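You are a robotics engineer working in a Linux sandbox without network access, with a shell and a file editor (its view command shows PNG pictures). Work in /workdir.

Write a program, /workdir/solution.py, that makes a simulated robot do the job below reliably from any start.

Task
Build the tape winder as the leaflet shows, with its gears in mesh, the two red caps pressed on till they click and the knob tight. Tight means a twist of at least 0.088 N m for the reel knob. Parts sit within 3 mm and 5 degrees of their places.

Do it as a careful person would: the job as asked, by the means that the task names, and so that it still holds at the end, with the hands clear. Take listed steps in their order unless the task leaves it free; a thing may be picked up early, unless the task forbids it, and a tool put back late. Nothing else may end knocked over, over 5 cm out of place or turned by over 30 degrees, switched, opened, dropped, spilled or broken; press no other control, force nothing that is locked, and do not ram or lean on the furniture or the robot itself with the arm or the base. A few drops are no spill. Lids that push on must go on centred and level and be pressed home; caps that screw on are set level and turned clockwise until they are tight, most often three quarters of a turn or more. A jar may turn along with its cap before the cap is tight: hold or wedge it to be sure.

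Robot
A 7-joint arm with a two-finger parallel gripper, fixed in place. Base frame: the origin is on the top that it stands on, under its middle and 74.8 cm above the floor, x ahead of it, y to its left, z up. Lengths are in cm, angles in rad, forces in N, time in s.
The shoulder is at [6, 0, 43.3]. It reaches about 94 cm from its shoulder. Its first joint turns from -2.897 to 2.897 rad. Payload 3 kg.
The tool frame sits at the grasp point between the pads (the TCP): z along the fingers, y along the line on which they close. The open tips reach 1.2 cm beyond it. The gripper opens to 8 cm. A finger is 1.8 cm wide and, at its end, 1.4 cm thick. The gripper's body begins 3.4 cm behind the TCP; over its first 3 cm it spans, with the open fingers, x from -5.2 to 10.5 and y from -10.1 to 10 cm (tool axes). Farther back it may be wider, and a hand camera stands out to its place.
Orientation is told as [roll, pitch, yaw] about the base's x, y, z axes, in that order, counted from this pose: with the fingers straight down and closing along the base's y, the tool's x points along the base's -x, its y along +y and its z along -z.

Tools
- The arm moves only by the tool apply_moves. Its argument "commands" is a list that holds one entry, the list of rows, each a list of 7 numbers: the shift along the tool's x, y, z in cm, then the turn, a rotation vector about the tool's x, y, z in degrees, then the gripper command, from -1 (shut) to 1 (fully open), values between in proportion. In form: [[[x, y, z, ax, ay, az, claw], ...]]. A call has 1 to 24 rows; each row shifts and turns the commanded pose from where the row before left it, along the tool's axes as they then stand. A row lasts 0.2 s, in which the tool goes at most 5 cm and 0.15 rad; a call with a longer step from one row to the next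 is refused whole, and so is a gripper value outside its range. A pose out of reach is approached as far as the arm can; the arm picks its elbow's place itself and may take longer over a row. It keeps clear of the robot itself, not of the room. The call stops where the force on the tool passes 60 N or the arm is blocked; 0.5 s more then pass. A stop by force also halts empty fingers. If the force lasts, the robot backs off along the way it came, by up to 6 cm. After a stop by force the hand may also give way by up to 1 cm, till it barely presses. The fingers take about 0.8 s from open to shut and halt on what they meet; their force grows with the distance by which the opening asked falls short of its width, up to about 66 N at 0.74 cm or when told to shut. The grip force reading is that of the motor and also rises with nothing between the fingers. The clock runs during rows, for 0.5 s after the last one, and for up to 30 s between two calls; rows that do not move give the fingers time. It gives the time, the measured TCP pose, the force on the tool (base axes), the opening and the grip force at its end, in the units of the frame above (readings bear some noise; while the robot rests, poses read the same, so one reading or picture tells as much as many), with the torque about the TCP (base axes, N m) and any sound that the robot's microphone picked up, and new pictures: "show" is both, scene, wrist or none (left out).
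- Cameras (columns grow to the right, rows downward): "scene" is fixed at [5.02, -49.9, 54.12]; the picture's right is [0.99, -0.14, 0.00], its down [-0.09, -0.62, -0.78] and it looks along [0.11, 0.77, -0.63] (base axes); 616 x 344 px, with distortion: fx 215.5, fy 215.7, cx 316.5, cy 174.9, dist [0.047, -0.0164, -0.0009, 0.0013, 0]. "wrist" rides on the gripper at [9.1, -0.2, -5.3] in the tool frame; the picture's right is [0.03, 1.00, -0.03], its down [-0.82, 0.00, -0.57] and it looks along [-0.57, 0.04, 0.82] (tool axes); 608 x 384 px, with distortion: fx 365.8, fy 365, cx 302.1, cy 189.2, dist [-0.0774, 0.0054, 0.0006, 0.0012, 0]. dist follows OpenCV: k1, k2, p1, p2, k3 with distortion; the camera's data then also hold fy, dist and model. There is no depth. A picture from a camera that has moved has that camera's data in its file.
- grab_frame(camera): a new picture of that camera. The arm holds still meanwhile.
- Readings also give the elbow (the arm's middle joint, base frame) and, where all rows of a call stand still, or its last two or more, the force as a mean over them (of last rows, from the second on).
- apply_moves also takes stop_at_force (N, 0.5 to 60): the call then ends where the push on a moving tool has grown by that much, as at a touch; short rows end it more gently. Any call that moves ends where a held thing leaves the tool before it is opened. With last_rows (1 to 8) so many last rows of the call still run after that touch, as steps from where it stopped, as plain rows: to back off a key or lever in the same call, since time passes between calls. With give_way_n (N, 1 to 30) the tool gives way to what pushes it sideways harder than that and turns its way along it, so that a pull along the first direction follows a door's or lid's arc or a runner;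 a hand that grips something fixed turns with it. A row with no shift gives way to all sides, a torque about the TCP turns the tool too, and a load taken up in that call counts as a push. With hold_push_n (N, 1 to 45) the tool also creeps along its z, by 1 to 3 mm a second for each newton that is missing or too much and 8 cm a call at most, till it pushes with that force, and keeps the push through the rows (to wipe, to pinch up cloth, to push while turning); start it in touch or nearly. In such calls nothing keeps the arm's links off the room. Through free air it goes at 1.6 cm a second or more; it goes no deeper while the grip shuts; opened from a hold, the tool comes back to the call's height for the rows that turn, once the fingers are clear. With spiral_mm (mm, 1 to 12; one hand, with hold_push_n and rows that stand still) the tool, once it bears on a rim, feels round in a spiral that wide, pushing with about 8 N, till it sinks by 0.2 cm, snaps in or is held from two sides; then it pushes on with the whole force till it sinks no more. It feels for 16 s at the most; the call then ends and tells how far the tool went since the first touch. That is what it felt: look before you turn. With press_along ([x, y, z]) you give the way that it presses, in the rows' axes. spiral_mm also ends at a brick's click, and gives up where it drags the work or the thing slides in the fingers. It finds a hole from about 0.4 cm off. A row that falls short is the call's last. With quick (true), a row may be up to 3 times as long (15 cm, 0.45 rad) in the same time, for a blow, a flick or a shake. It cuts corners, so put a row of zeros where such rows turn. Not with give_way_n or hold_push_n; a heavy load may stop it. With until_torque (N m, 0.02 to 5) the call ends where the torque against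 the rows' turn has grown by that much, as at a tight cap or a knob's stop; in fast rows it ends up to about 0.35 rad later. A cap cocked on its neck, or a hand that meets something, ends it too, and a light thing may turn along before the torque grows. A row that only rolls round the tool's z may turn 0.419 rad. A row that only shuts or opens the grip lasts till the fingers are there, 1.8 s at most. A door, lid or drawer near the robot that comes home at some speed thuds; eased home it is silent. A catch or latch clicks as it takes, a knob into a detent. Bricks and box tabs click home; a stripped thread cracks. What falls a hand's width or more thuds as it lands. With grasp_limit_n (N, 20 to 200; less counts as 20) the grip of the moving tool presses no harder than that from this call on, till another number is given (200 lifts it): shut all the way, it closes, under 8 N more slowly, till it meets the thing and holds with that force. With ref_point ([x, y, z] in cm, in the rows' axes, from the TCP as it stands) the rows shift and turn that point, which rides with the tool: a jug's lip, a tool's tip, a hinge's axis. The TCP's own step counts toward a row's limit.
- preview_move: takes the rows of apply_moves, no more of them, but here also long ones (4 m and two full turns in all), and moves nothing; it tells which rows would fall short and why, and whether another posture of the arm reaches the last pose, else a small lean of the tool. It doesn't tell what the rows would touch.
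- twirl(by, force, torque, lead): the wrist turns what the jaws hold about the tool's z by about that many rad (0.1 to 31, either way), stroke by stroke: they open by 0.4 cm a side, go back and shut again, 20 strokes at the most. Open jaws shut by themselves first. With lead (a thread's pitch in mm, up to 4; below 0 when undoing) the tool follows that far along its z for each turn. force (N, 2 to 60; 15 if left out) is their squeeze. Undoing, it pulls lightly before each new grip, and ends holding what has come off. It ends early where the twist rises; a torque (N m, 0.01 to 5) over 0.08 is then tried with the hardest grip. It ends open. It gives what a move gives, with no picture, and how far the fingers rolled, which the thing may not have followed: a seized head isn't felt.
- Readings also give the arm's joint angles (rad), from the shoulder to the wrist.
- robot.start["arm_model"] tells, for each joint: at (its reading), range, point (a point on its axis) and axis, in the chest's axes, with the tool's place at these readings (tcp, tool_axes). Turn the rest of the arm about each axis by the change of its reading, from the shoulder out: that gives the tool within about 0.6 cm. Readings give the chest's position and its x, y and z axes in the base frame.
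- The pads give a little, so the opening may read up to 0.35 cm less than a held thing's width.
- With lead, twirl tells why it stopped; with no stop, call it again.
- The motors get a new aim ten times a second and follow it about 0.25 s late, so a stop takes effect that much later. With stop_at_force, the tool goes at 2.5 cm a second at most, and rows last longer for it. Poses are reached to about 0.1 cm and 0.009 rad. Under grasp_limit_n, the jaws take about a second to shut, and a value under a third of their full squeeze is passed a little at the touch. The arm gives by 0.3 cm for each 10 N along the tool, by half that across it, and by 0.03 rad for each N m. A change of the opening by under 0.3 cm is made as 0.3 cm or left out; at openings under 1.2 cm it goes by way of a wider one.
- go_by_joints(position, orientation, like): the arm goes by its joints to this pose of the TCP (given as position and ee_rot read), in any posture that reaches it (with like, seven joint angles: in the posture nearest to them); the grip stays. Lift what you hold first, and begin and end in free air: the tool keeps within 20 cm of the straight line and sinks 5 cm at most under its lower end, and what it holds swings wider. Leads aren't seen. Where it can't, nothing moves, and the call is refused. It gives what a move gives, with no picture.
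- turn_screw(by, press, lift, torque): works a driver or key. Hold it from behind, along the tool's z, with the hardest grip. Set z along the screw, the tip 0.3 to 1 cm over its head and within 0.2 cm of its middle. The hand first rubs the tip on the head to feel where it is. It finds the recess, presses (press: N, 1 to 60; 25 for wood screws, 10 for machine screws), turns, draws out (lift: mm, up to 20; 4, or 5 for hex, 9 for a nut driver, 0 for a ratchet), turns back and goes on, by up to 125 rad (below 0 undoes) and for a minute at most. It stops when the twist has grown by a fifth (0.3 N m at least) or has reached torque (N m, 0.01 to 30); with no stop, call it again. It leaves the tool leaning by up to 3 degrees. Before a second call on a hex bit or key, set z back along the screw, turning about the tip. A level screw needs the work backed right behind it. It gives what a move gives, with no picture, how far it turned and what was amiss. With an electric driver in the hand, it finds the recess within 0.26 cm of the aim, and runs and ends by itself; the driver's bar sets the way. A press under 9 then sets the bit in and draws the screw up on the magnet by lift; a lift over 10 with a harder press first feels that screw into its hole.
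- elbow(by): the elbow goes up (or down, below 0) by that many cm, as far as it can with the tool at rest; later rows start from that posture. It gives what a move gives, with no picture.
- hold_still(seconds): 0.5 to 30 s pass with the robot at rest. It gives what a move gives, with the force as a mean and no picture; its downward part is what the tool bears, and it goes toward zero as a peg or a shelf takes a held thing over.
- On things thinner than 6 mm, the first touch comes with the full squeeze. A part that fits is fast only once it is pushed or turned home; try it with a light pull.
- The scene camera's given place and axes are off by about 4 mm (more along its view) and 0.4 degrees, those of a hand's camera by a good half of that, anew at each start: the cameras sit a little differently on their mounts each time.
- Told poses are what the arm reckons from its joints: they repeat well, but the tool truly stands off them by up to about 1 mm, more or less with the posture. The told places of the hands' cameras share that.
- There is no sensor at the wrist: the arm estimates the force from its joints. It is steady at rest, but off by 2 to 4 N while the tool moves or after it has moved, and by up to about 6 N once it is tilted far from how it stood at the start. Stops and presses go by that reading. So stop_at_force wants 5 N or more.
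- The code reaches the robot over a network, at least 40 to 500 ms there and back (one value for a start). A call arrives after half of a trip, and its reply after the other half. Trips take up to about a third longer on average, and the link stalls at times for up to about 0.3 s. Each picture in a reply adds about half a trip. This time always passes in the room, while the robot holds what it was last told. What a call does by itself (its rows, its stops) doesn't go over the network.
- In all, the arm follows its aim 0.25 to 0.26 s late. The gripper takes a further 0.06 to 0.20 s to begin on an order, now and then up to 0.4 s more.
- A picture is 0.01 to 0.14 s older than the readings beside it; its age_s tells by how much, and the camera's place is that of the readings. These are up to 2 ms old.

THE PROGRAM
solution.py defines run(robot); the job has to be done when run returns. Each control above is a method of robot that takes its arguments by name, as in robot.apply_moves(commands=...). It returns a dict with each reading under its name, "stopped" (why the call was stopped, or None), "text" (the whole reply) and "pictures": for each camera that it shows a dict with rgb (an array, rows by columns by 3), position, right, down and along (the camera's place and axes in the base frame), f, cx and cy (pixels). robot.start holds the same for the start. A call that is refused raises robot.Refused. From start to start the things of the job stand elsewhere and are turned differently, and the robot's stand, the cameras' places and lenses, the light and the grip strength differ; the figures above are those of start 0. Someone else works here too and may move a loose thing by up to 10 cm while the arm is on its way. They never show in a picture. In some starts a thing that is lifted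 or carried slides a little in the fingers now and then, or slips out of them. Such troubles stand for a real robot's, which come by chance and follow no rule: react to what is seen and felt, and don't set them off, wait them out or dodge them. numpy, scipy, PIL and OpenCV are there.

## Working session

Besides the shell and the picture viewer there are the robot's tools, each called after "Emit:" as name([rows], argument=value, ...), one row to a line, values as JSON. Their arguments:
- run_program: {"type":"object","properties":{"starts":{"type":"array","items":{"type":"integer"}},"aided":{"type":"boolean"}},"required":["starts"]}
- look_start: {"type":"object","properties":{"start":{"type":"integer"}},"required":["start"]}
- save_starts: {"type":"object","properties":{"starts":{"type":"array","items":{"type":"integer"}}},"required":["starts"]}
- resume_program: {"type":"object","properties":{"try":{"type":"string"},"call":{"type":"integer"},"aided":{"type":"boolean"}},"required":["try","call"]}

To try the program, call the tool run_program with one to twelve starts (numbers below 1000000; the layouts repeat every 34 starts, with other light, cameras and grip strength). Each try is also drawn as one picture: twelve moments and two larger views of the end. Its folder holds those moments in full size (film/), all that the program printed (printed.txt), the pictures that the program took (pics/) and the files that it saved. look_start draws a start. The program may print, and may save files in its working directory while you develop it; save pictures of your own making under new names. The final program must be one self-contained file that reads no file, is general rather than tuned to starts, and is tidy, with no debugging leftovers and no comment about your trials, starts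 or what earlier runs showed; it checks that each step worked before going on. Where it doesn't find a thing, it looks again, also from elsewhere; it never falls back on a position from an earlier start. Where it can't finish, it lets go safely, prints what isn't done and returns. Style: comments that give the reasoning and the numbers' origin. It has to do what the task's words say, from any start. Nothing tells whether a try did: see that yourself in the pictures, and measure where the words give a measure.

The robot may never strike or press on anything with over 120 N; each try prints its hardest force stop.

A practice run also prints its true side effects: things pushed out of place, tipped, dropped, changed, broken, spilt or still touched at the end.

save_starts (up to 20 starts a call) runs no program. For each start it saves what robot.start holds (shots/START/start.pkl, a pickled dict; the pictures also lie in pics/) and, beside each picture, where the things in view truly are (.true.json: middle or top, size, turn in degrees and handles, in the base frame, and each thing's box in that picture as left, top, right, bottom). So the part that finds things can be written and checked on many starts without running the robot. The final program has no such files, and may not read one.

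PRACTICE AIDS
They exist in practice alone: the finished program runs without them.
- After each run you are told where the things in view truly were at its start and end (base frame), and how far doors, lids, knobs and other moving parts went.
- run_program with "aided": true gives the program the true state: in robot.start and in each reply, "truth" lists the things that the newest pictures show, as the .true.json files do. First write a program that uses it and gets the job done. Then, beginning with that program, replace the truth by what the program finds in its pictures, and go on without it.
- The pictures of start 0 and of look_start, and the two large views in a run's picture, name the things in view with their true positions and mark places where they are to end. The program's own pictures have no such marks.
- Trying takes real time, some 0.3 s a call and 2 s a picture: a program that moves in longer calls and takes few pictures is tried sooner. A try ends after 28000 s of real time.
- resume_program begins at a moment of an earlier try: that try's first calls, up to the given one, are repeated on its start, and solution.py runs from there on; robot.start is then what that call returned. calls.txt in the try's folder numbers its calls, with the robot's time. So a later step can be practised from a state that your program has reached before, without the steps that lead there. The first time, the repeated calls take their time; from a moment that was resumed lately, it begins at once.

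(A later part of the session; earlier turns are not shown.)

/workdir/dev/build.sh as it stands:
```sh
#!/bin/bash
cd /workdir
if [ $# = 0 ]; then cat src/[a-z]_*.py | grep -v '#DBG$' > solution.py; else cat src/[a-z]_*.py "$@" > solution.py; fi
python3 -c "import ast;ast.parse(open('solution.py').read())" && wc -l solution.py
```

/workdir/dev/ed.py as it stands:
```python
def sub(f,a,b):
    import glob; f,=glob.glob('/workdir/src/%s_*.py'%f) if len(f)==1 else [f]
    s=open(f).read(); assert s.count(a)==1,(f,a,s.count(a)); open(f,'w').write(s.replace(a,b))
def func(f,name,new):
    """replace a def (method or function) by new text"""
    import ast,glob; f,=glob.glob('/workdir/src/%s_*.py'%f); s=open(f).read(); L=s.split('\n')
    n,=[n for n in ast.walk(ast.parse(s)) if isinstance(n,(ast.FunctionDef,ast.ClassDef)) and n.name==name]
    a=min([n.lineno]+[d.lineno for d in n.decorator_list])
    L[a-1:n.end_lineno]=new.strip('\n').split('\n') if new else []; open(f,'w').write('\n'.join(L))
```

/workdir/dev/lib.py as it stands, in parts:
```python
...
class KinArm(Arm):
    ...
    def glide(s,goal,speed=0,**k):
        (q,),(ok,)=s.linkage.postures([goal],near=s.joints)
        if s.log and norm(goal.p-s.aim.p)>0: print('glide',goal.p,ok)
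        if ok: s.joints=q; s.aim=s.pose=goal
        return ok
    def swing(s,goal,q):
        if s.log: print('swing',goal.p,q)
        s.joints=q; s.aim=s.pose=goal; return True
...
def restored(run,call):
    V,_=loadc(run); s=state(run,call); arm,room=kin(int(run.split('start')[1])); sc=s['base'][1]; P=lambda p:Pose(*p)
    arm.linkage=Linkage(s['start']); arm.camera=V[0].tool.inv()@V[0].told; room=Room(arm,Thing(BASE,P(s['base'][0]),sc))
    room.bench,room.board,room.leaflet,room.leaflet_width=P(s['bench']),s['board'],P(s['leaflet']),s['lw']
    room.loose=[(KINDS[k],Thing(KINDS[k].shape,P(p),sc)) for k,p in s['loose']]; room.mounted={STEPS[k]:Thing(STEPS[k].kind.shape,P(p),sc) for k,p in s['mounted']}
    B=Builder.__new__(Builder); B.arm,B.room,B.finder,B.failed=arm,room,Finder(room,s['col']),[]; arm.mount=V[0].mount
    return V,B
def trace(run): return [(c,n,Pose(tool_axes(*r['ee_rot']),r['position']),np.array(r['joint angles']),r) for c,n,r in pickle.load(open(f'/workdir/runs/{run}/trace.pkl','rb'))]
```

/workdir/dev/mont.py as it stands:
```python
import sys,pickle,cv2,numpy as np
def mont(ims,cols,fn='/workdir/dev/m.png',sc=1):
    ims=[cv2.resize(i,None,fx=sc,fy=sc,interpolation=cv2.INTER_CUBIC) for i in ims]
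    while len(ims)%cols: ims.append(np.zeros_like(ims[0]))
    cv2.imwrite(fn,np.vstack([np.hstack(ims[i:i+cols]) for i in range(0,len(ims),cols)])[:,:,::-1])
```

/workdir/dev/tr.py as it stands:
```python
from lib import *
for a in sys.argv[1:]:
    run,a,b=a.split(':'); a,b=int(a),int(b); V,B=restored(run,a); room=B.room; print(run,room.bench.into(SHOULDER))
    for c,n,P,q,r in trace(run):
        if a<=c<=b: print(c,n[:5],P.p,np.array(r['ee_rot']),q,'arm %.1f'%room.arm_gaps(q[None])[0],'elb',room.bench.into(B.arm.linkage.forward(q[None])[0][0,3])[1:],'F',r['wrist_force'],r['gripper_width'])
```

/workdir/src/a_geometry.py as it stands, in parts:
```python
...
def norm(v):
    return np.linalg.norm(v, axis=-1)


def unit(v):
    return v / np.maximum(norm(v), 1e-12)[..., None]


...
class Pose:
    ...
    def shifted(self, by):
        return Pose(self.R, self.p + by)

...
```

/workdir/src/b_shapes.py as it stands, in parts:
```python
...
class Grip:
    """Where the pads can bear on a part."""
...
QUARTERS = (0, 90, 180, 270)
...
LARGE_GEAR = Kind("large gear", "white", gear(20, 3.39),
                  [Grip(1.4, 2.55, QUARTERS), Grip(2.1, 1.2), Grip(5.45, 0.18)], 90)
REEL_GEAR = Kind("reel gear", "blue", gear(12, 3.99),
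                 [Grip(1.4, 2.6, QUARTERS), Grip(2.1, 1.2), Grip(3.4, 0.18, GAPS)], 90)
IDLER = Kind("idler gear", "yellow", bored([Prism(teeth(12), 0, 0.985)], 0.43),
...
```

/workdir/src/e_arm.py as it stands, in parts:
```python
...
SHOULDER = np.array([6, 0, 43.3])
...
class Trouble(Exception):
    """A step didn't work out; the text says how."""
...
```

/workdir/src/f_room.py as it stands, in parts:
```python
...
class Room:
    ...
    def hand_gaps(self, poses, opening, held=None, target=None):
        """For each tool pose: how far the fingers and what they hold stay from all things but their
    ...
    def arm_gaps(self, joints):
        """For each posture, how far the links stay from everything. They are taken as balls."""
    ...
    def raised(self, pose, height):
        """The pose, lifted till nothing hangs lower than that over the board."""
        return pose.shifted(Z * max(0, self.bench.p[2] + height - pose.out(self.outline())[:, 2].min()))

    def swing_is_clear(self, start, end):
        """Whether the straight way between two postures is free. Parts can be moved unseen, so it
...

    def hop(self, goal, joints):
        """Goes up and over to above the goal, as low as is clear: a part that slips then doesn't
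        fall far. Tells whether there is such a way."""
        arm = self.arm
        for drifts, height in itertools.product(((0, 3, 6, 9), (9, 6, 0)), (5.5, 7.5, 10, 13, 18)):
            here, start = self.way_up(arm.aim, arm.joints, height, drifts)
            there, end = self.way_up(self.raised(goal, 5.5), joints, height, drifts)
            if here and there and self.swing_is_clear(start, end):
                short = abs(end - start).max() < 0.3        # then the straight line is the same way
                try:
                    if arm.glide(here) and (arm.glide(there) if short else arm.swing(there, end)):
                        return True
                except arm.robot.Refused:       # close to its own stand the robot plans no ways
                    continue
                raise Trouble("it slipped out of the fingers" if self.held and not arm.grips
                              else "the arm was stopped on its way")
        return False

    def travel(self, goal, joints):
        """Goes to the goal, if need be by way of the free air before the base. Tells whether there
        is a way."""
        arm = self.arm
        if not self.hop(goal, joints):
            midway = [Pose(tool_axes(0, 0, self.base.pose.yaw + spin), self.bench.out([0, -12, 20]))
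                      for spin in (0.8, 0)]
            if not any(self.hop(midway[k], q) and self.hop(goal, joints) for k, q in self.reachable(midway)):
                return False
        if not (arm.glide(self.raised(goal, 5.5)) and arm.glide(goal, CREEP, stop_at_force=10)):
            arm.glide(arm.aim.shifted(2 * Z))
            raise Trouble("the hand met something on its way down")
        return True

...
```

View /tmp/a28.png

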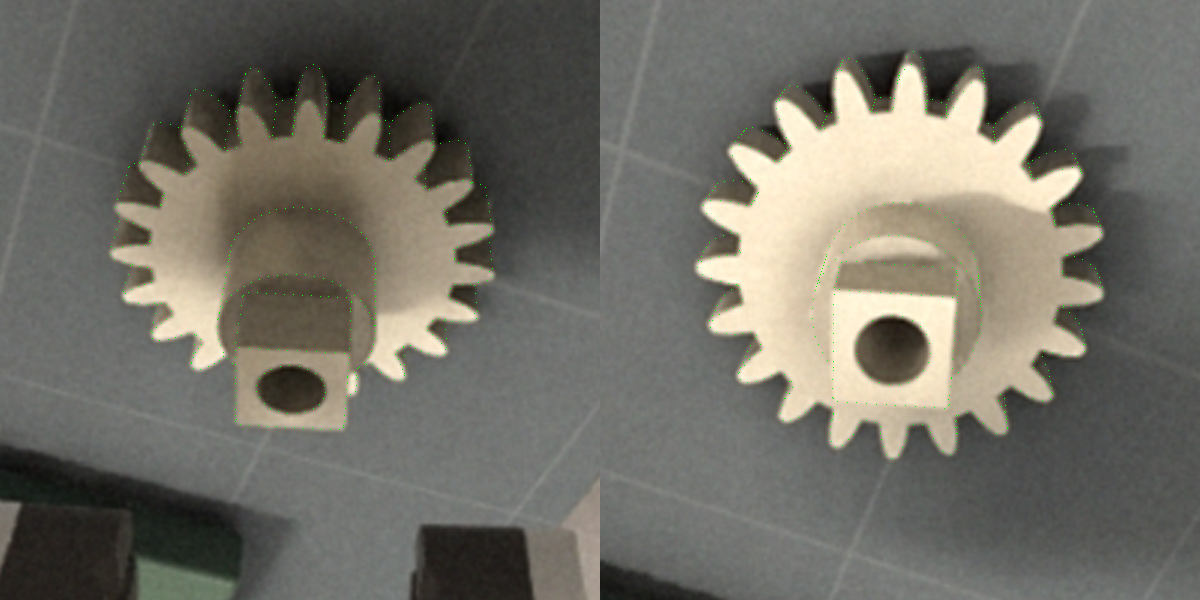

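```bash
cd /workdir && W=170 dev/lg 026_start21 88 175 | uniq -c | head -50; grep -c REFUSED runs/026_start*/log.txt;  W=170 dev/lg 026_start52 235 300 | head -40; cd dev; python3 tr.py 026_start21:90:120 026_start52:244:268 | cut -c1-200
```

```text
      1 [91]   close 0.776 [ 20.61 -15.83   1.01] [-0.01 -0.04  0.09] 0.110 detour 0.198
      1 [97]   grip [-0.07  0.02  0.05] -0.093 36.400
      1 [99] REFUSED go_by_joints it found no way there; nothing moved
      1 [100] REFUSED go_by_joints it found no way there; nothing moved
      1 [101] REFUSED go_by_joints it found no way there; nothing moved
      1 [102] REFUSED go_by_joints it found no way there; nothing moved
      1 [102] TROUBLE the hand can't get there 3.310
      1 [102] REFUSED go_by_joints it found no way there; nothing moved
      1 [108] idler gear
      1 [122]   base 0.511 1 [-0.02 -0.03  0.01] [-0.   -0.04 -0.03]
      1 [122]   gear 0.204 0.536
      1 [122]   gear -0.134 0.449
      1 [128]   close 0.741 [  7.83 -24.04   0.99] [0.01 0.01 0.  ] 0.137 detour 0.200
      1 [134]   grip [0.03 0.04 0.05] -0.093 36.100
      1 [142]   put down [ 39.26 -56.75   1.03] 0.060
      1 [148]   close 0.769 [ 39.25 -56.8    1.01] [-0.01 -0.06  0.02] 0.125 detour 0.000
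      1 [154]   grip [ 0.05  0.03 -0.01] -0.093 35.400
      1 [155]   mount gaps 0.850 0.409 3.089
      1 [157]    ! go_by_joints thud the held thing left the tool; the commanded pose is now the measured one False [ 38.37 -55.91  11.47]
      1 [157] TROUBLE it slipped out of the fingers 1.390
      1 [162] idler gear
      1 [175]   base 0.507 1 [ 0.   -0.03 -0.02] [-0.03  0.02  0.07]
      1 [175]   gear 0.119 0.522
      1 [175]   gear -0.156 0.446
runs/026_start21/log.txt:352
runs/026_start26/log.txt:0
runs/026_start27/log.txt:0
runs/026_start30/log.txt:0
runs/026_start31/log.txt:0
runs/026_start32/log.txt:0
runs/026_start33/log.txt:0
runs/026_start43/log.txt:0
runs/026_start45/log.txt:10
runs/026_start52/log.txt:360
runs/026_start54/log.txt:0
runs/026_start59/log.txt:0
[235]   base 0.480 1 [0.01 0.02 0.03] [ 0.11 -0.07 -0.07]
[235]   gear 0.326 0.000
[235]   gear 0.065 0.550
[235]   check 0.530 [ 0.05 -0.03 -0.  ] 0.126
[235] crank
[237] REFUSED go_by_joints it found no way there; nothing moved
[243]   close 0.434 [18.89 -8.56  2.64] [-0.   -0.01  0.03] 0.855 detour 0.749
[248]   close 0.452 [18.82 -8.59  2.6 ] [-0.07 -0.03 -0.04] 0.677 detour 0.615
[254]   grip [ 0.04 -0.02 -0.06] -0.109 30.300
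[256] REFUSED go_by_joints it found no way there; nothing moved
[257] REFUSED go_by_joints it found no way there; nothing moved
[258] REFUSED go_by_joints it found no way there; nothing moved
[259] REFUSED go_by_joints it found no way there; nothing moved
[260] REFUSED go_by_joints it found no way there; nothing moved
[260] TROUBLE the hand can't get there 1.330
[260] REFUSED go_by_joints it found no way there; nothing moved
[266] crank
[280]   base 0.415 1 [ 0.05  0.02 -0.02] [ 0.05 -0.09  0.08]
[280]   gear 0.265 0.507
[280]   gear 0.042 0.370
[285]   close 0.533 [ 12.07 -25.87   2.25] [-0.04 -0.09  0.14] 14.072 detour 0.400
[291]   close 0.503 [ 12.12 -25.79   2.22] [ 0.05  0.08 -0.03] 13.431 detour 0.181
[297]   grip [-0.02  0.05  0.05] -0.095 30.100
026_start21 [-47.76  -2.96  42.8 ]
90 go_by [ 25.56 -14.95   7.34] [-0.   -0.2   1.82] [-1.02  0.47  0.09  2.92 -0.59 -0.07 -2.17] arm 5.1 elb [-2.19 67.33] F [-0.8, -0.6, -0.3] 4.77
92 apply [ 25.54 -14.96   7.34] [-0.   -0.2   1.82] [-1.02  0.47  0.09  2.92 -0.59 -0.07 -2.17] arm 5.1 elb [-2.22 67.33] F [-0.7, -0.7, -0.1] 4.77
93 apply [ 20.68 -16.23   7.35] [ 0.   -0.2   1.82] [-1.03  0.46 -0.08  2.97 -0.66 -0.12 -2.28] arm 4.2 elb [-3.72 67.39] F [1.4, 0.1, 0.5] 4.77
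94 apply [ 20.71 -16.27   4.02] [ 0.   -0.2   1.82] [-0.92  0.63 -0.15  2.91 -0.62 -0.24 -2.28] arm 3.1 elb [-1.49 63.47] F [0.0, 0.5, 0.8] 4.77
95 apply [ 20.67 -15.95   2.6 ] [ 0.   -0.2   1.82] [-0.88  0.7  -0.16  2.88 -0.59 -0.29 -2.28] arm 2.7 elb [-0.45 61.59] F [0.2, 0.2, 1.3] 4.77
96 apply [ 20.59 -15.86   2.02] [ 0.   -0.2   1.83] [-0.87  0.73 -0.17  2.87 -0.59 -0.31 -2.28] arm 2.6 elb [-0.05 60.84] F [0.7, 0.5, 1.3] 4.77
97 apply [ 20.57 -15.76   2.01] [-0.   -0.2   1.83] [-0.87  0.73 -0.17  2.87 -0.6  -0.31 -2.29] arm 2.6 elb [-0.25 60.78] F [1.6, 0.0, 1.3] 3.31
98 apply [ 20.62 -16.22   4.04] [ 0.01 -0.2   1.82] [-0.91  0.63 -0.15  2.91 -0.63 -0.24 -2.27] arm 3.1 elb [-1.38 63.48] F [-0.6, -0.3, -0.7] 3.31
99 apply [ 20.73 -16.2   12.07] [ 0.01 -0.2   1.82] [-0.38  0.55 -0.74  2.71 -2.05 -0.45 -0.84] arm -2.3 elb [ 5.6  66.65] F [0.1, 0.2, -0.3] 3.31
100 apply [ 18.21 -17.81  15.12] [ 0.01 -0.2   1.82] [-0.31  0.5  -0.91  2.71 -2.22 -0.52 -0.78] arm -1.5 elb [ 4.87 68.18] F [0.1, -1.2, 0.8] 3.31
101 apply [ 15.59 -19.3   20.01] [ 0.01 -0.2   1.82] [-0.28  0.33 -1.    2.66 -2.61 -0.57 -0.46] arm 1.6 elb [ 1.68 71.26] F [-1.3, 1.1, 0.8] 3.31
102 apply [  7.86 -24.06  20.1 ] [ 0.   -0.2   1.82] [-0.77  0.33 -0.79  2.56 -2.8  -0.57 -0.54] arm 8.4 elb [-4.69 70.81] F [1.7, 0.4, 0.5] 3.31
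103 apply [  7.92 -24.05  15.16] [ 0.01 -0.2   1.82] [-0.94  0.46 -0.64  2.54 -2.63 -0.47 -0.71] arm 9.7 elb [-6.13 68.12] F [-0.3, -0.2, 1.0] 3.31
104 apply [  7.87 -23.94  10.33] [ 0.01 -0.2   1.82] [-1.11  0.58 -0.48  2.52 -2.51 -0.36 -0.85] arm 12.5 elb [-8.84 65.2 ] F [-0.7, 0.1, 0.1] 3.31
105 apply [  7.86 -24.04   5.42] [ 0.01 -0.2   1.82] [-1.27  0.71 -0.34  2.46 -2.44 -0.26 -0.94] arm 11.8 elb [-12.06  61.71] F [0.6, 0.5, 1.5] 3.31
106 apply [  7.83 -24.     2.03] [ 0.01 -0.2   1.82] [-1.37  0.8  -0.25  2.41 -2.41 -0.19 -0.98] arm 9.2 elb [-14.37  59.05] F [0.4, -0.3, 3.9] 3.31
107 apply [  7.84 -24.     2.02] [ 0.01 -0.2   1.82] [-1.37  0.8  -0.25  2.41 -2.41 -0.19 -0.98] arm 9.2 elb [-14.37  59.05] F [1.0, 0.2, 1.7] 4.21
108 apply [  8.05 -24.41   4.5 ] [ 0.   -0.2   1.82] [-1.28  0.74 -0.32  2.44 -2.41 -0.25 -0.95] arm 11.7 elb [-12.4   60.91] F [0.1, 1.2, 0.1] 4.21
109 apply [  8.05 -24.42   4.48] [ 0.   -0.2   1.82] [-1.28  0.74 -0.32  2.44 -2.41 -0.25 -0.95] arm 11.7 elb [-12.35  60.91] F [0.2, 1.2, 0.2] 7.99
110 apply [  7.99 -24.43   7.4 ] [ 0.   -0.2   1.82] [-1.19  0.66 -0.41  2.48 -2.44 -0.31 -0.92] arm 13.4 elb [-10.48  63.04] F [0.5, 0.5, 1.1] 7.99
111 go_by [ 30.12 -37.38  24.04] [ 0.    0.32 -0.15] [-1.52  0.17  0.58  2.4  -0.42  0.88 -0.46] arm 7.8 elb [-4.77 72.76] F [-0.1, -0.5, 0.7] 7.99
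113 go_by [ 21.28 -22.84  24.04] [ 0.    0.33 -0.15] [-0.56 -0.32 -0.36  2.94 -0.46  0.81 -0.37] arm 4.8 elb [-6.74 75.22] F [-0.5, -0.2, -0.1] 7.99
115 apply [  9.26 -30.13  23.98] [ 0.    0.33 -0.15] [-0.83 -0.3  -0.59  2.91 -0.73  0.75 -0.63] arm 5.7 elb [-7.98 75.01] F [1.3, -1.3, -0.7] 7.99
117 go_by [ 19.15 -46.4   24.06] [ 0.    0.32 -0.16] [-0.69  0.23 -0.53  2.34 -0.24  0.77 -0.87] arm 5.4 elb [-2.28 71.91] F [-0.4, 0.9, -0.3] 7.99
119 go_by [ 29.05 -62.61  23.98] [ 0.    0.32 -0.15] [-1.22  0.68  0.08  1.55 -0.36  1.12 -0.81] arm 10.5 elb [-7.43 62.09] F [0.4, 0.3, 0.4] 7.99
026_start52 [-40.29  -2.86  42.46]
244 apply [ 22.69 -13.19   7.73] [ 0.01 -0.35 -2.94] [-1.54  0.53  0.65  2.85 -1.54  0.63 -2.7 ] arm 9.0 elb [-17.71  66.38] F [1.0, 1.8, 1.0] 2.71
245 go_by [21.28 -8.54  7.68] [ 0.01 -0.2   3.08] [-1.54  0.54  0.57  2.92 -1.84  0.47 -2.21] arm 5.5 elb [-18.52  65.92] F [1.9, 0.6, -0.6] 2.71
247 apply [25.32 -8.68  7.63] [-0.   -0.2   3.08] [-1.47  0.56  0.62  2.85 -1.66  0.47 -2.28] arm 8.0 elb [-17.33  65.56] F [-0.6, 0.9, -0.8] 2.71
249 apply [25.27 -8.76  7.66] [ 0.   -0.2   3.08] [-1.47  0.56  0.62  2.85 -1.66  0.47 -2.28] arm 7.9 elb [-17.33  65.55] F [-0.9, 1.3, -0.9] 2.71
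250 apply [21.25 -8.6   7.65] [ 0.   -0.2   3.08] [-1.54  0.54  0.56  2.92 -1.83  0.46 -2.22] arm 5.6 elb [-18.54  65.9 ] F [1.7, 0.2, -0.8] 2.71
251 apply [21.23 -8.6   6.59] [ 0.   -0.2   3.08] [-1.52  0.6   0.54  2.89 -1.88  0.48 -2.19] arm 5.5 elb [-19.49  64.61] F [1.4, 1.3, -0.2] 2.71
252 apply [20.75 -8.57  4.39] [ 0.   -0.2   3.08] [-1.51  0.7   0.49  2.84 -1.98  0.53 -2.12] arm 5.1 elb [-21.27  61.88] F [1.8, 0.5, -0.4] 2.71
253 apply [20.74 -8.55  3.91] [ 0.   -0.2   3.08] [-1.5   0.72  0.48  2.83 -2.    0.54 -2.11] arm 5.1 elb [-21.54  61.31] F [1.2, 0.6, -0.8] 2.71
254 apply [20.74 -8.55  3.92] [ 0.   -0.2   3.08] [-1.5   0.72  0.48  2.83 -2.    0.54 -2.11] arm 5.1 elb [-21.58  61.31] F [1.0, 0.6, -0.5] 1.33
255 apply [21.23 -8.61  6.65] [ 0.   -0.2   3.08] [-1.52  0.59  0.54  2.89 -1.87  0.48 -2.19] arm 5.4 elb [-19.45  64.66] F [1.3, 0.6, -1.5] 1.33
256 apply [ 23.91 -10.    11.47] [ 0.   -0.2   3.08] [ 0.1   0.53 -0.72  2.7  -2.27 -0.32 -1.38] arm -3.1 elb [ 6.42 66.57] F [1.6, 0.8, 0.0] 1.33
257 apply [ 22.15 -12.53  14.  ] [ 0.   -0.2   3.08] [ 0.14  0.48 -0.87  2.71 -2.4  -0.36 -1.37] arm -1.9 elb [ 5.25 67.99] F [0.5, 1.7, -0.2] 1.33
258 apply [ 20.5  -15.1   16.97] [ 0.   -0.2   3.08] [ 0.21  0.44 -1.05  2.71 -2.54 -0.43 -1.34] arm -0.9 elb [ 4.33 69.38] F [1.5, 1.5, -1.3] 1.33
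259 apply [ 18.87 -17.56  21.92] [ 0.   -0.2   3.08] [ 0.45  0.39 -1.39  2.69 -2.7  -0.56 -1.3 ] arm -0.8 elb [ 4.47 71.1 ] F [-0.1, 1.2, -1.3] 1.33
260 apply [ 13.97 -25.15  21.91] [ 0.   -0.2   3.08] [ 0.    0.42 -1.25  2.57 -2.73 -0.55 -1.55] arm 3.8 elb [-1.03 70.26] F [0.9, 1.7, -1.4] 1.33
261 apply [ 14.   -25.09  17.08] [ 0.   -0.2   3.08] [-0.24  0.49 -1.01  2.57 -2.58 -0.44 -1.69] arm 5.9 elb [-3.26 68.29] F [1.2, -0.5, 0.6] 1.33
262 apply [ 13.95 -25.1   12.16] [ 0.   -0.2   3.08] [-0.49  0.56 -0.77  2.56 -2.45 -0.32 -1.81] arm 9.3 elb [-6.56 65.98] F [2.2, 2.1, 0.0] 1.33
263 apply [ 13.96 -25.09   7.25] [ 0.   -0.2   3.08] [-0.73  0.65 -0.54  2.52 -2.37 -0.19 -1.9 ] arm 12.0 elb [-10.65  63.35] F [0.8, 1.5, -0.8] 1.33
264 apply [ 13.9  -25.13   3.91] [ 0.   -0.2   3.08] [-0.87  0.72 -0.4   2.47 -2.35 -0.11 -1.92] arm 9.8 elb [-13.51  61.18] F [1.1, 1.3, 1.2] 1.33
265 apply [ 13.9  -25.13   3.91] [ 0.   -0.2   3.08] [-0.87  0.72 -0.4   2.47 -2.35 -0.11 -1.92] arm 9.8 elb [-13.51  61.18] F [1.3, 1.3, 0.8] 2.23
266 apply [ 14.43 -25.15   6.37] [ 0.   -0.2   3.08] [-0.75  0.67 -0.5   2.5  -2.35 -0.18 -1.9 ] arm 11.4 elb [-10.96  62.69] F [0.8, 0.1, 0.4] 2.23
267 apply [ 14.42 -25.14   6.35] [ 0.   -0.2   3.08] [-0.74  0.67 -0.5   2.5  -2.35 -0.18 -1.9 ] arm 11.4 elb [-10.91  62.69] F [1.1, 0.3, 0.3] 7.98
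268 apply [ 14.44 -25.13   7.72] [ 0.   -0.2   3.08] [-0.69  0.64 -0.56  2.52 -2.36 -0.21 -1.89] arm 12.4 elb [-9.81 63.55] F [0.2, 0.6, -0.6] 7.98
```

```bash
cd /workdir/dev && cat > e4.py <<'E'
from ed import *
sub('b','Grip(1.4, 2.55, QUARTERS)','Grip(1.4, 2.65, QUARTERS)')
sub('b','Grip(1.4, 2.6, QUARTERS)','Grip(1.4, 2.65, QUARTERS)')
func('f','way_up','''
    def way_up(self, pose, joints, height, fussy):
        """A pose at that height to which the hand can rise, and its posture, or nothing. Where it is
        cramped it also has to drift toward the middle of its reach, or away from the leaflet. With
        its elbow bent to the stop the robot swings the whole arm round, which a fussy way avoids."""
        linkage, outward = self.arm.linkage, (pose.p - SHOULDER) * [1, 1, 0]
        bend = max(linkage.range[3, 1] - 0.05, joints[3] + 0.001) if fussy else np.inf
        for drift, toward in itertools.product((0, 3, 6, 9) if fussy else (9, 6, 3, 0),
                                               (unit(outward) * np.sign(50 - norm(outward)), -self.bench.R[:, 1])):
            top = self.raised(pose, height).shifted(drift * toward)
            way = [pose.toward(top, share) for share in np.linspace(0, 1, 5 + drift)]
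            postures, reached = linkage.postures(way, near=joints)
            fingers, _, body = self.hand_gaps(way, self.arm.opening, self.held)
            gaps = np.array([body, self.arm_gaps(postures), fingers if drift else body])
            if (reached[1:].all() and postures[-1, 3] < bend and gaps[2, 0] * drift >= 0
                    and (gaps.min(1) > np.minimum(0.3, gaps[:, 0] - 0.1)).all()):
                return top, postures[-1]
        return None, None
''')
func('f','hop','''
    def hop(self, goal, joints):
        """Goes up and over to above the goal, as low as is clear: a part that slips then doesn't
        fall far. Tells whether there is such a way."""
        arm = self.arm
        for fussy, height in itertools.product((True, False), (5.5, 7.5, 10, 13, 18)):
            here, start = self.way_up(arm.aim, arm.joints, height, fussy)
            there, end = self.way_up(self.raised(goal, 5.5), joints, height, fussy)
            if (here and there and self.swing_is_clear(start, end)
                    and self.arm_gaps(arm.linkage.postures([goal], near=end)[0])[0] > -1):
                short = abs(end - start).max() < 0.3        # then the straight line is the same way
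                try:
                    if arm.glide(here) and (arm.glide(there) if short else arm.swing(there, end)):
                        return True
                except arm.robot.Refused:       # close to its own stand the robot plans no ways
                    continue
                raise Trouble("it slipped out of the fingers" if self.held and not arm.grips
                              else "the arm was stopped on its way")
        return False
''')
sub('f','''        """Goes to the goal, if need be by way of the free air before the base. Tells whether there
        is a way."""
        arm = self.arm
        if not self.hop(goal, joints):
''','''        """Goes to the goal, if need be in the arm's present posture or by way of the free air before
        the base. Tells whether there is a way."""
        arm = self.arm
        (kept,), (reached,) = arm.linkage.postures([goal], near=arm.joints)
        if not (self.hop(goal, joints) or reached and self.hop(goal, kept)):
''')
E
python3 e4.py; cat > t27.py <<'E'
from lib import *
for run,c in (('026_start21',98),('026_start52',255),('026_start54',225),('026_start54',215)):
    V,B=restored(run,c); T={c:(P,q) for c,n,P,q,r in trace(run)}; room=B.room; B.arm.opening=3
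    print(run,T[c][0].p,T[c][1],B.arm.linkage.range[3])
    for h in (5.5,7.5,10,13,18):
        for f in (True,False):
            p,q=room.way_up(*T[c],h,f); print('  ',h,f,p and p.p,q)
E
python3 t27.py; cat t12.py
```

```text
026_start21 [ 20.62 -16.22   4.04] [-0.91  0.63 -0.15  2.91 -0.63 -0.24 -2.27] [0.1  3.04]
   5.5 True [ 20.62 -16.22   7.37] [-1.02  0.46 -0.09  2.97 -0.68 -0.12 -2.26]
   5.5 False [ 26.65 -22.91   7.37] [-1.31  0.48  0.26  2.75 -0.59  0.14 -2.3 ]
   7.5 True [ 22.63 -18.45   9.37] [-1.3   0.36  0.19  2.94 -0.66  0.05 -2.28]
   7.5 False [ 26.65 -22.91   9.37] [-1.4   0.41  0.35  2.79 -0.52  0.19 -2.35]
   10 True [ 24.64 -20.68  11.87] [-1.53  0.28  0.5   2.91 -0.43  0.2  -2.43]
   10 False [ 26.65 -22.91  11.87] [-1.5   0.31  0.49  2.83 -0.37  0.25 -2.46]
   13 True [ 24.64 -20.68  14.87] [-1.73  0.12  0.81  2.96 -0.05  0.29 -2.69]
   13 False [ 26.65 -22.91  14.87] [-1.62  0.17  0.68  2.87 -0.12  0.33 -2.64]
   18 True [ 24.64 -20.68  19.87] [-1.41 -0.18  0.63  2.97  0.4   0.53 -2.99]
   18 False [ 26.65 -22.91  19.87] [-1.33 -0.09  0.5   2.89  0.26  0.53 -2.89]
026_start52 [21.23 -8.61  6.65] [-1.52  0.59  0.54  2.89 -1.87  0.48 -2.19] [0.1  3.04]
   5.5 True [21.23 -8.61  7.7 ] [-1.53  0.54  0.56  2.92 -1.83  0.46 -2.22]
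   5.5 False [ 29.06 -13.04   7.7 ] [-1.46  0.57  0.63  2.75 -1.46  0.48 -2.49]
   7.5 True [21.23 -8.61  9.7 ] [-1.55  0.42  0.6   2.97 -1.71  0.4  -2.32]
   7.5 False [ 29.06 -13.04   9.7 ] [-1.5   0.47  0.69  2.8  -1.33  0.45 -2.58]
   10 True [ 26.45 -11.56  12.2 ] [-1.57  0.3   0.76  2.94 -1.2   0.37 -2.68]
   10 False [ 29.06 -13.04  12.2 ] [-1.56  0.34  0.79  2.87 -1.13  0.41 -2.74]
   13 True [ 29.06 -13.04  15.2 ] [-1.74  0.13  1.08  2.96 -0.68  0.37 -3.06]
   13 False [ 29.06 -13.04  15.2 ] [-1.74  0.13  1.08  2.96 -0.68  0.37 -3.06]
   18 True None None
   18 False None None
026_start54 [27.41 -3.73  5.6 ] [-0.93  0.72  0.67  2.95  0.75 -0.38 -2.88] [0.1  3.04]
   5.5 True [30.37 -4.24  7.38] [-0.83  0.56  0.65  2.91  0.85 -0.21 -2.88]
   5.5 False [36.28 -5.27  7.38] [-0.51  0.49  0.39  2.76  0.86  0.01 -2.83]
   7.5 True [30.37 -4.24  9.38] [-0.81  0.44  0.67  2.95  0.88 -0.11 -2.86]
   7.5 False [36.28 -5.27  9.38] [-0.48  0.39  0.36  2.8   0.81  0.07 -2.76]
   10 True [33.32 -4.76 11.88] [-0.61  0.26  0.5   2.92  0.78  0.09 -2.72]
   10 False [36.28 -5.27 11.88] [-0.49  0.27  0.35  2.85  0.68  0.14 -2.64]
   13 True [33.32 -4.76 14.88] [-0.79  0.1   0.65  2.98  0.65  0.21 -2.59]
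   13 False [36.28 -5.27 14.88] [-0.66  0.14  0.5   2.9   0.53  0.23 -2.5 ]
   18 True [36.28 -5.27 19.88] [-0.99 -0.14  0.87  2.92  0.67  0.49 -2.56]
   18 False [36.28 -5.27 19.88] [-0.99 -0.14  0.87  2.92  0.67  0.49 -2.56]
026_start54 [27.5  -3.86  7.38] [-0.94  0.61  0.7   2.98  0.78 -0.3  -2.86] [0.1  3.04]
   5.5 True [27.5  -3.86  7.39] [-0.94  0.61  0.7   2.99  0.77 -0.3  -2.86]
   5.5 False [36.36 -5.45  7.39] [-0.51  0.49  0.38  2.76  0.83  0.02 -2.81]
   7.5 True [30.45 -4.39  9.39] [-0.8   0.43  0.65  2.95  0.85 -0.1  -2.84]
   7.5 False [36.36 -5.45  9.39] [-0.48  0.39  0.35  2.8   0.77  0.08 -2.74]
   10 True [33.41 -4.92 11.89] [-0.62  0.26  0.49  2.92  0.75  0.09 -2.7 ]
   10 False [36.36 -5.45 11.89] [-0.51  0.27  0.36  2.85  0.65  0.15 -2.62]
   13 True [33.41 -4.92 14.89] [-0.79  0.1   0.64  2.97  0.64  0.21 -2.59]
   13 False [36.36 -5.45 14.89] [-0.68  0.14  0.5   2.9   0.5   0.24 -2.49]
   18 True [36.36 -5.45 19.89] [-0.98 -0.14  0.85  2.91  0.65  0.49 -2.56]
   18 False [36.36 -5.45 19.89] [-0.98 -0.14  0.85  2.91  0.65  0.49 -2.56]
# plans every layout with a kinematic arm
from lib import *
import lib
lib.log=lambda *a: None
def world(n):
    arm,room=kin(n); B=Builder.__new__(Builder); B.arm,B.room,B.failed=arm,room,[]; sc=room.base.scale
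    w=get(n,'work board'); l=get(n,'leaflet')
    if w: c=room.bench.into(w['centre']); room.board=np.array([[*(c[:2]-np.array(w['size'][:2])/2),-.82],[*(c[:2]+np.array(w['size'][:2])/2),0]])
    if l:
        P=room.bench.inv()@Pose(turn(Z*np.radians(l['yaw'])),l['centre']); P.p=P.out([0,-l['size'][1]/2-.4,0]); P.p[2]=-.82; room.leaflet,room.leaflet_width=P,l['size'][0]+2.5
    for t in L[n].values():
        if t['name'] in NAMES:
            k=NAMES[t['name']]; th=Thing(k.shape,Pose(),sc).around(np.array(t['centre']),turn(Z*np.radians(t['yaw'])))
            th.pose.p[2]=room.floor_under(th.cloud).max(); room.loose.append((k,th))
    return B
if __name__=='__main__':
  for n in eval(sys.argv[1]):
    B=world(n); arm,room=B.arm,B.room; txt=''; t0=time.time()
    for st in STEPS:
        k=st.kind
        try:
            for _ in range(3):
                c=[t for kk,t in room.loose if kk is k]
                if not c: txt+=' (no %s)'%k.name; break
                part=min(c,key=lambda t:norm(t.middle-room.base.middle)); o=part.middle-SHOULDER
                g=B.choose_grasp(k,part,tool_axes(0,0,np.arctan2(o[1],o[0])+.3)); arm.opening=g.opening
                assert room.travel(room.raised(g.before,5.5),g.joints),'way'
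                B.side_look(); back=-g.tool.R[:,2]
                assert room.travel(g.before,g.joints),'before'
                assert arm.glide(g.tool),'down'
                room.loose.remove((k,part)); room.held=part.at(arm.pose.inv()@part.pose); arm.opening=g.width; arm.glide(g.before)
                if g.detour: txt+=' %s %.2f;'%(k.name,g.detour); B.put_down(k)
                else:
                    B.go_over(st); a,q=arm.aim,arm.joints; B.side_look(); assert room.travel(a,q),'back'; break
        except (Trouble,AssertionError) as e: txt+=' FAIL %s %s;'%(k.name,e); room.loose=[x for x in room.loose if x[1] is not part]
        room.held=None; room.mounted[st]=Thing(k.shape,B.seat(st),room.base.scale)
    print(n,'%.0fs'%(time.time()-t0),txt,flush=True)
```

```bash
cd /workdir && dev/build.sh dev/debug.py && cd dev && (timeout 570 python3 t12.py 21,18,29,2,12 > /tmp/p1.txt 2>&1 & timeout 570 python3 t12.py 9,20,19,15,11 > /tmp/p2.txt 2>&1; wait; cat /tmp/p1.txt /tmp/p2.txt | grep -v -e "put down" -e "mount gaps")
```

```text
1824 solution.py
21 39s  idler gear 0.20; tape coil 0.35;
18 49s  large gear 0.20; crank 0.75; red cap 0.20;
29 38s  crank 1.20;
2 48s  crank 0.60;
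12 44s  guide roller 0.20; crank 1.00; tape coil 0.20;
9 46s  crank 0.60; red cap 0.20; lower flange 0.35; tape coil 0.20;
20 39s  crank 0.20; tape coil 0.60;
19 41s  crank 1.00; (no red cap) tape coil 0.20; upper flange 0.20;
15 36s  crank 0.60;
11 43s  idler gear 0.20; crank 0.40; lower flange 0.20; tape coil 0.20;
```

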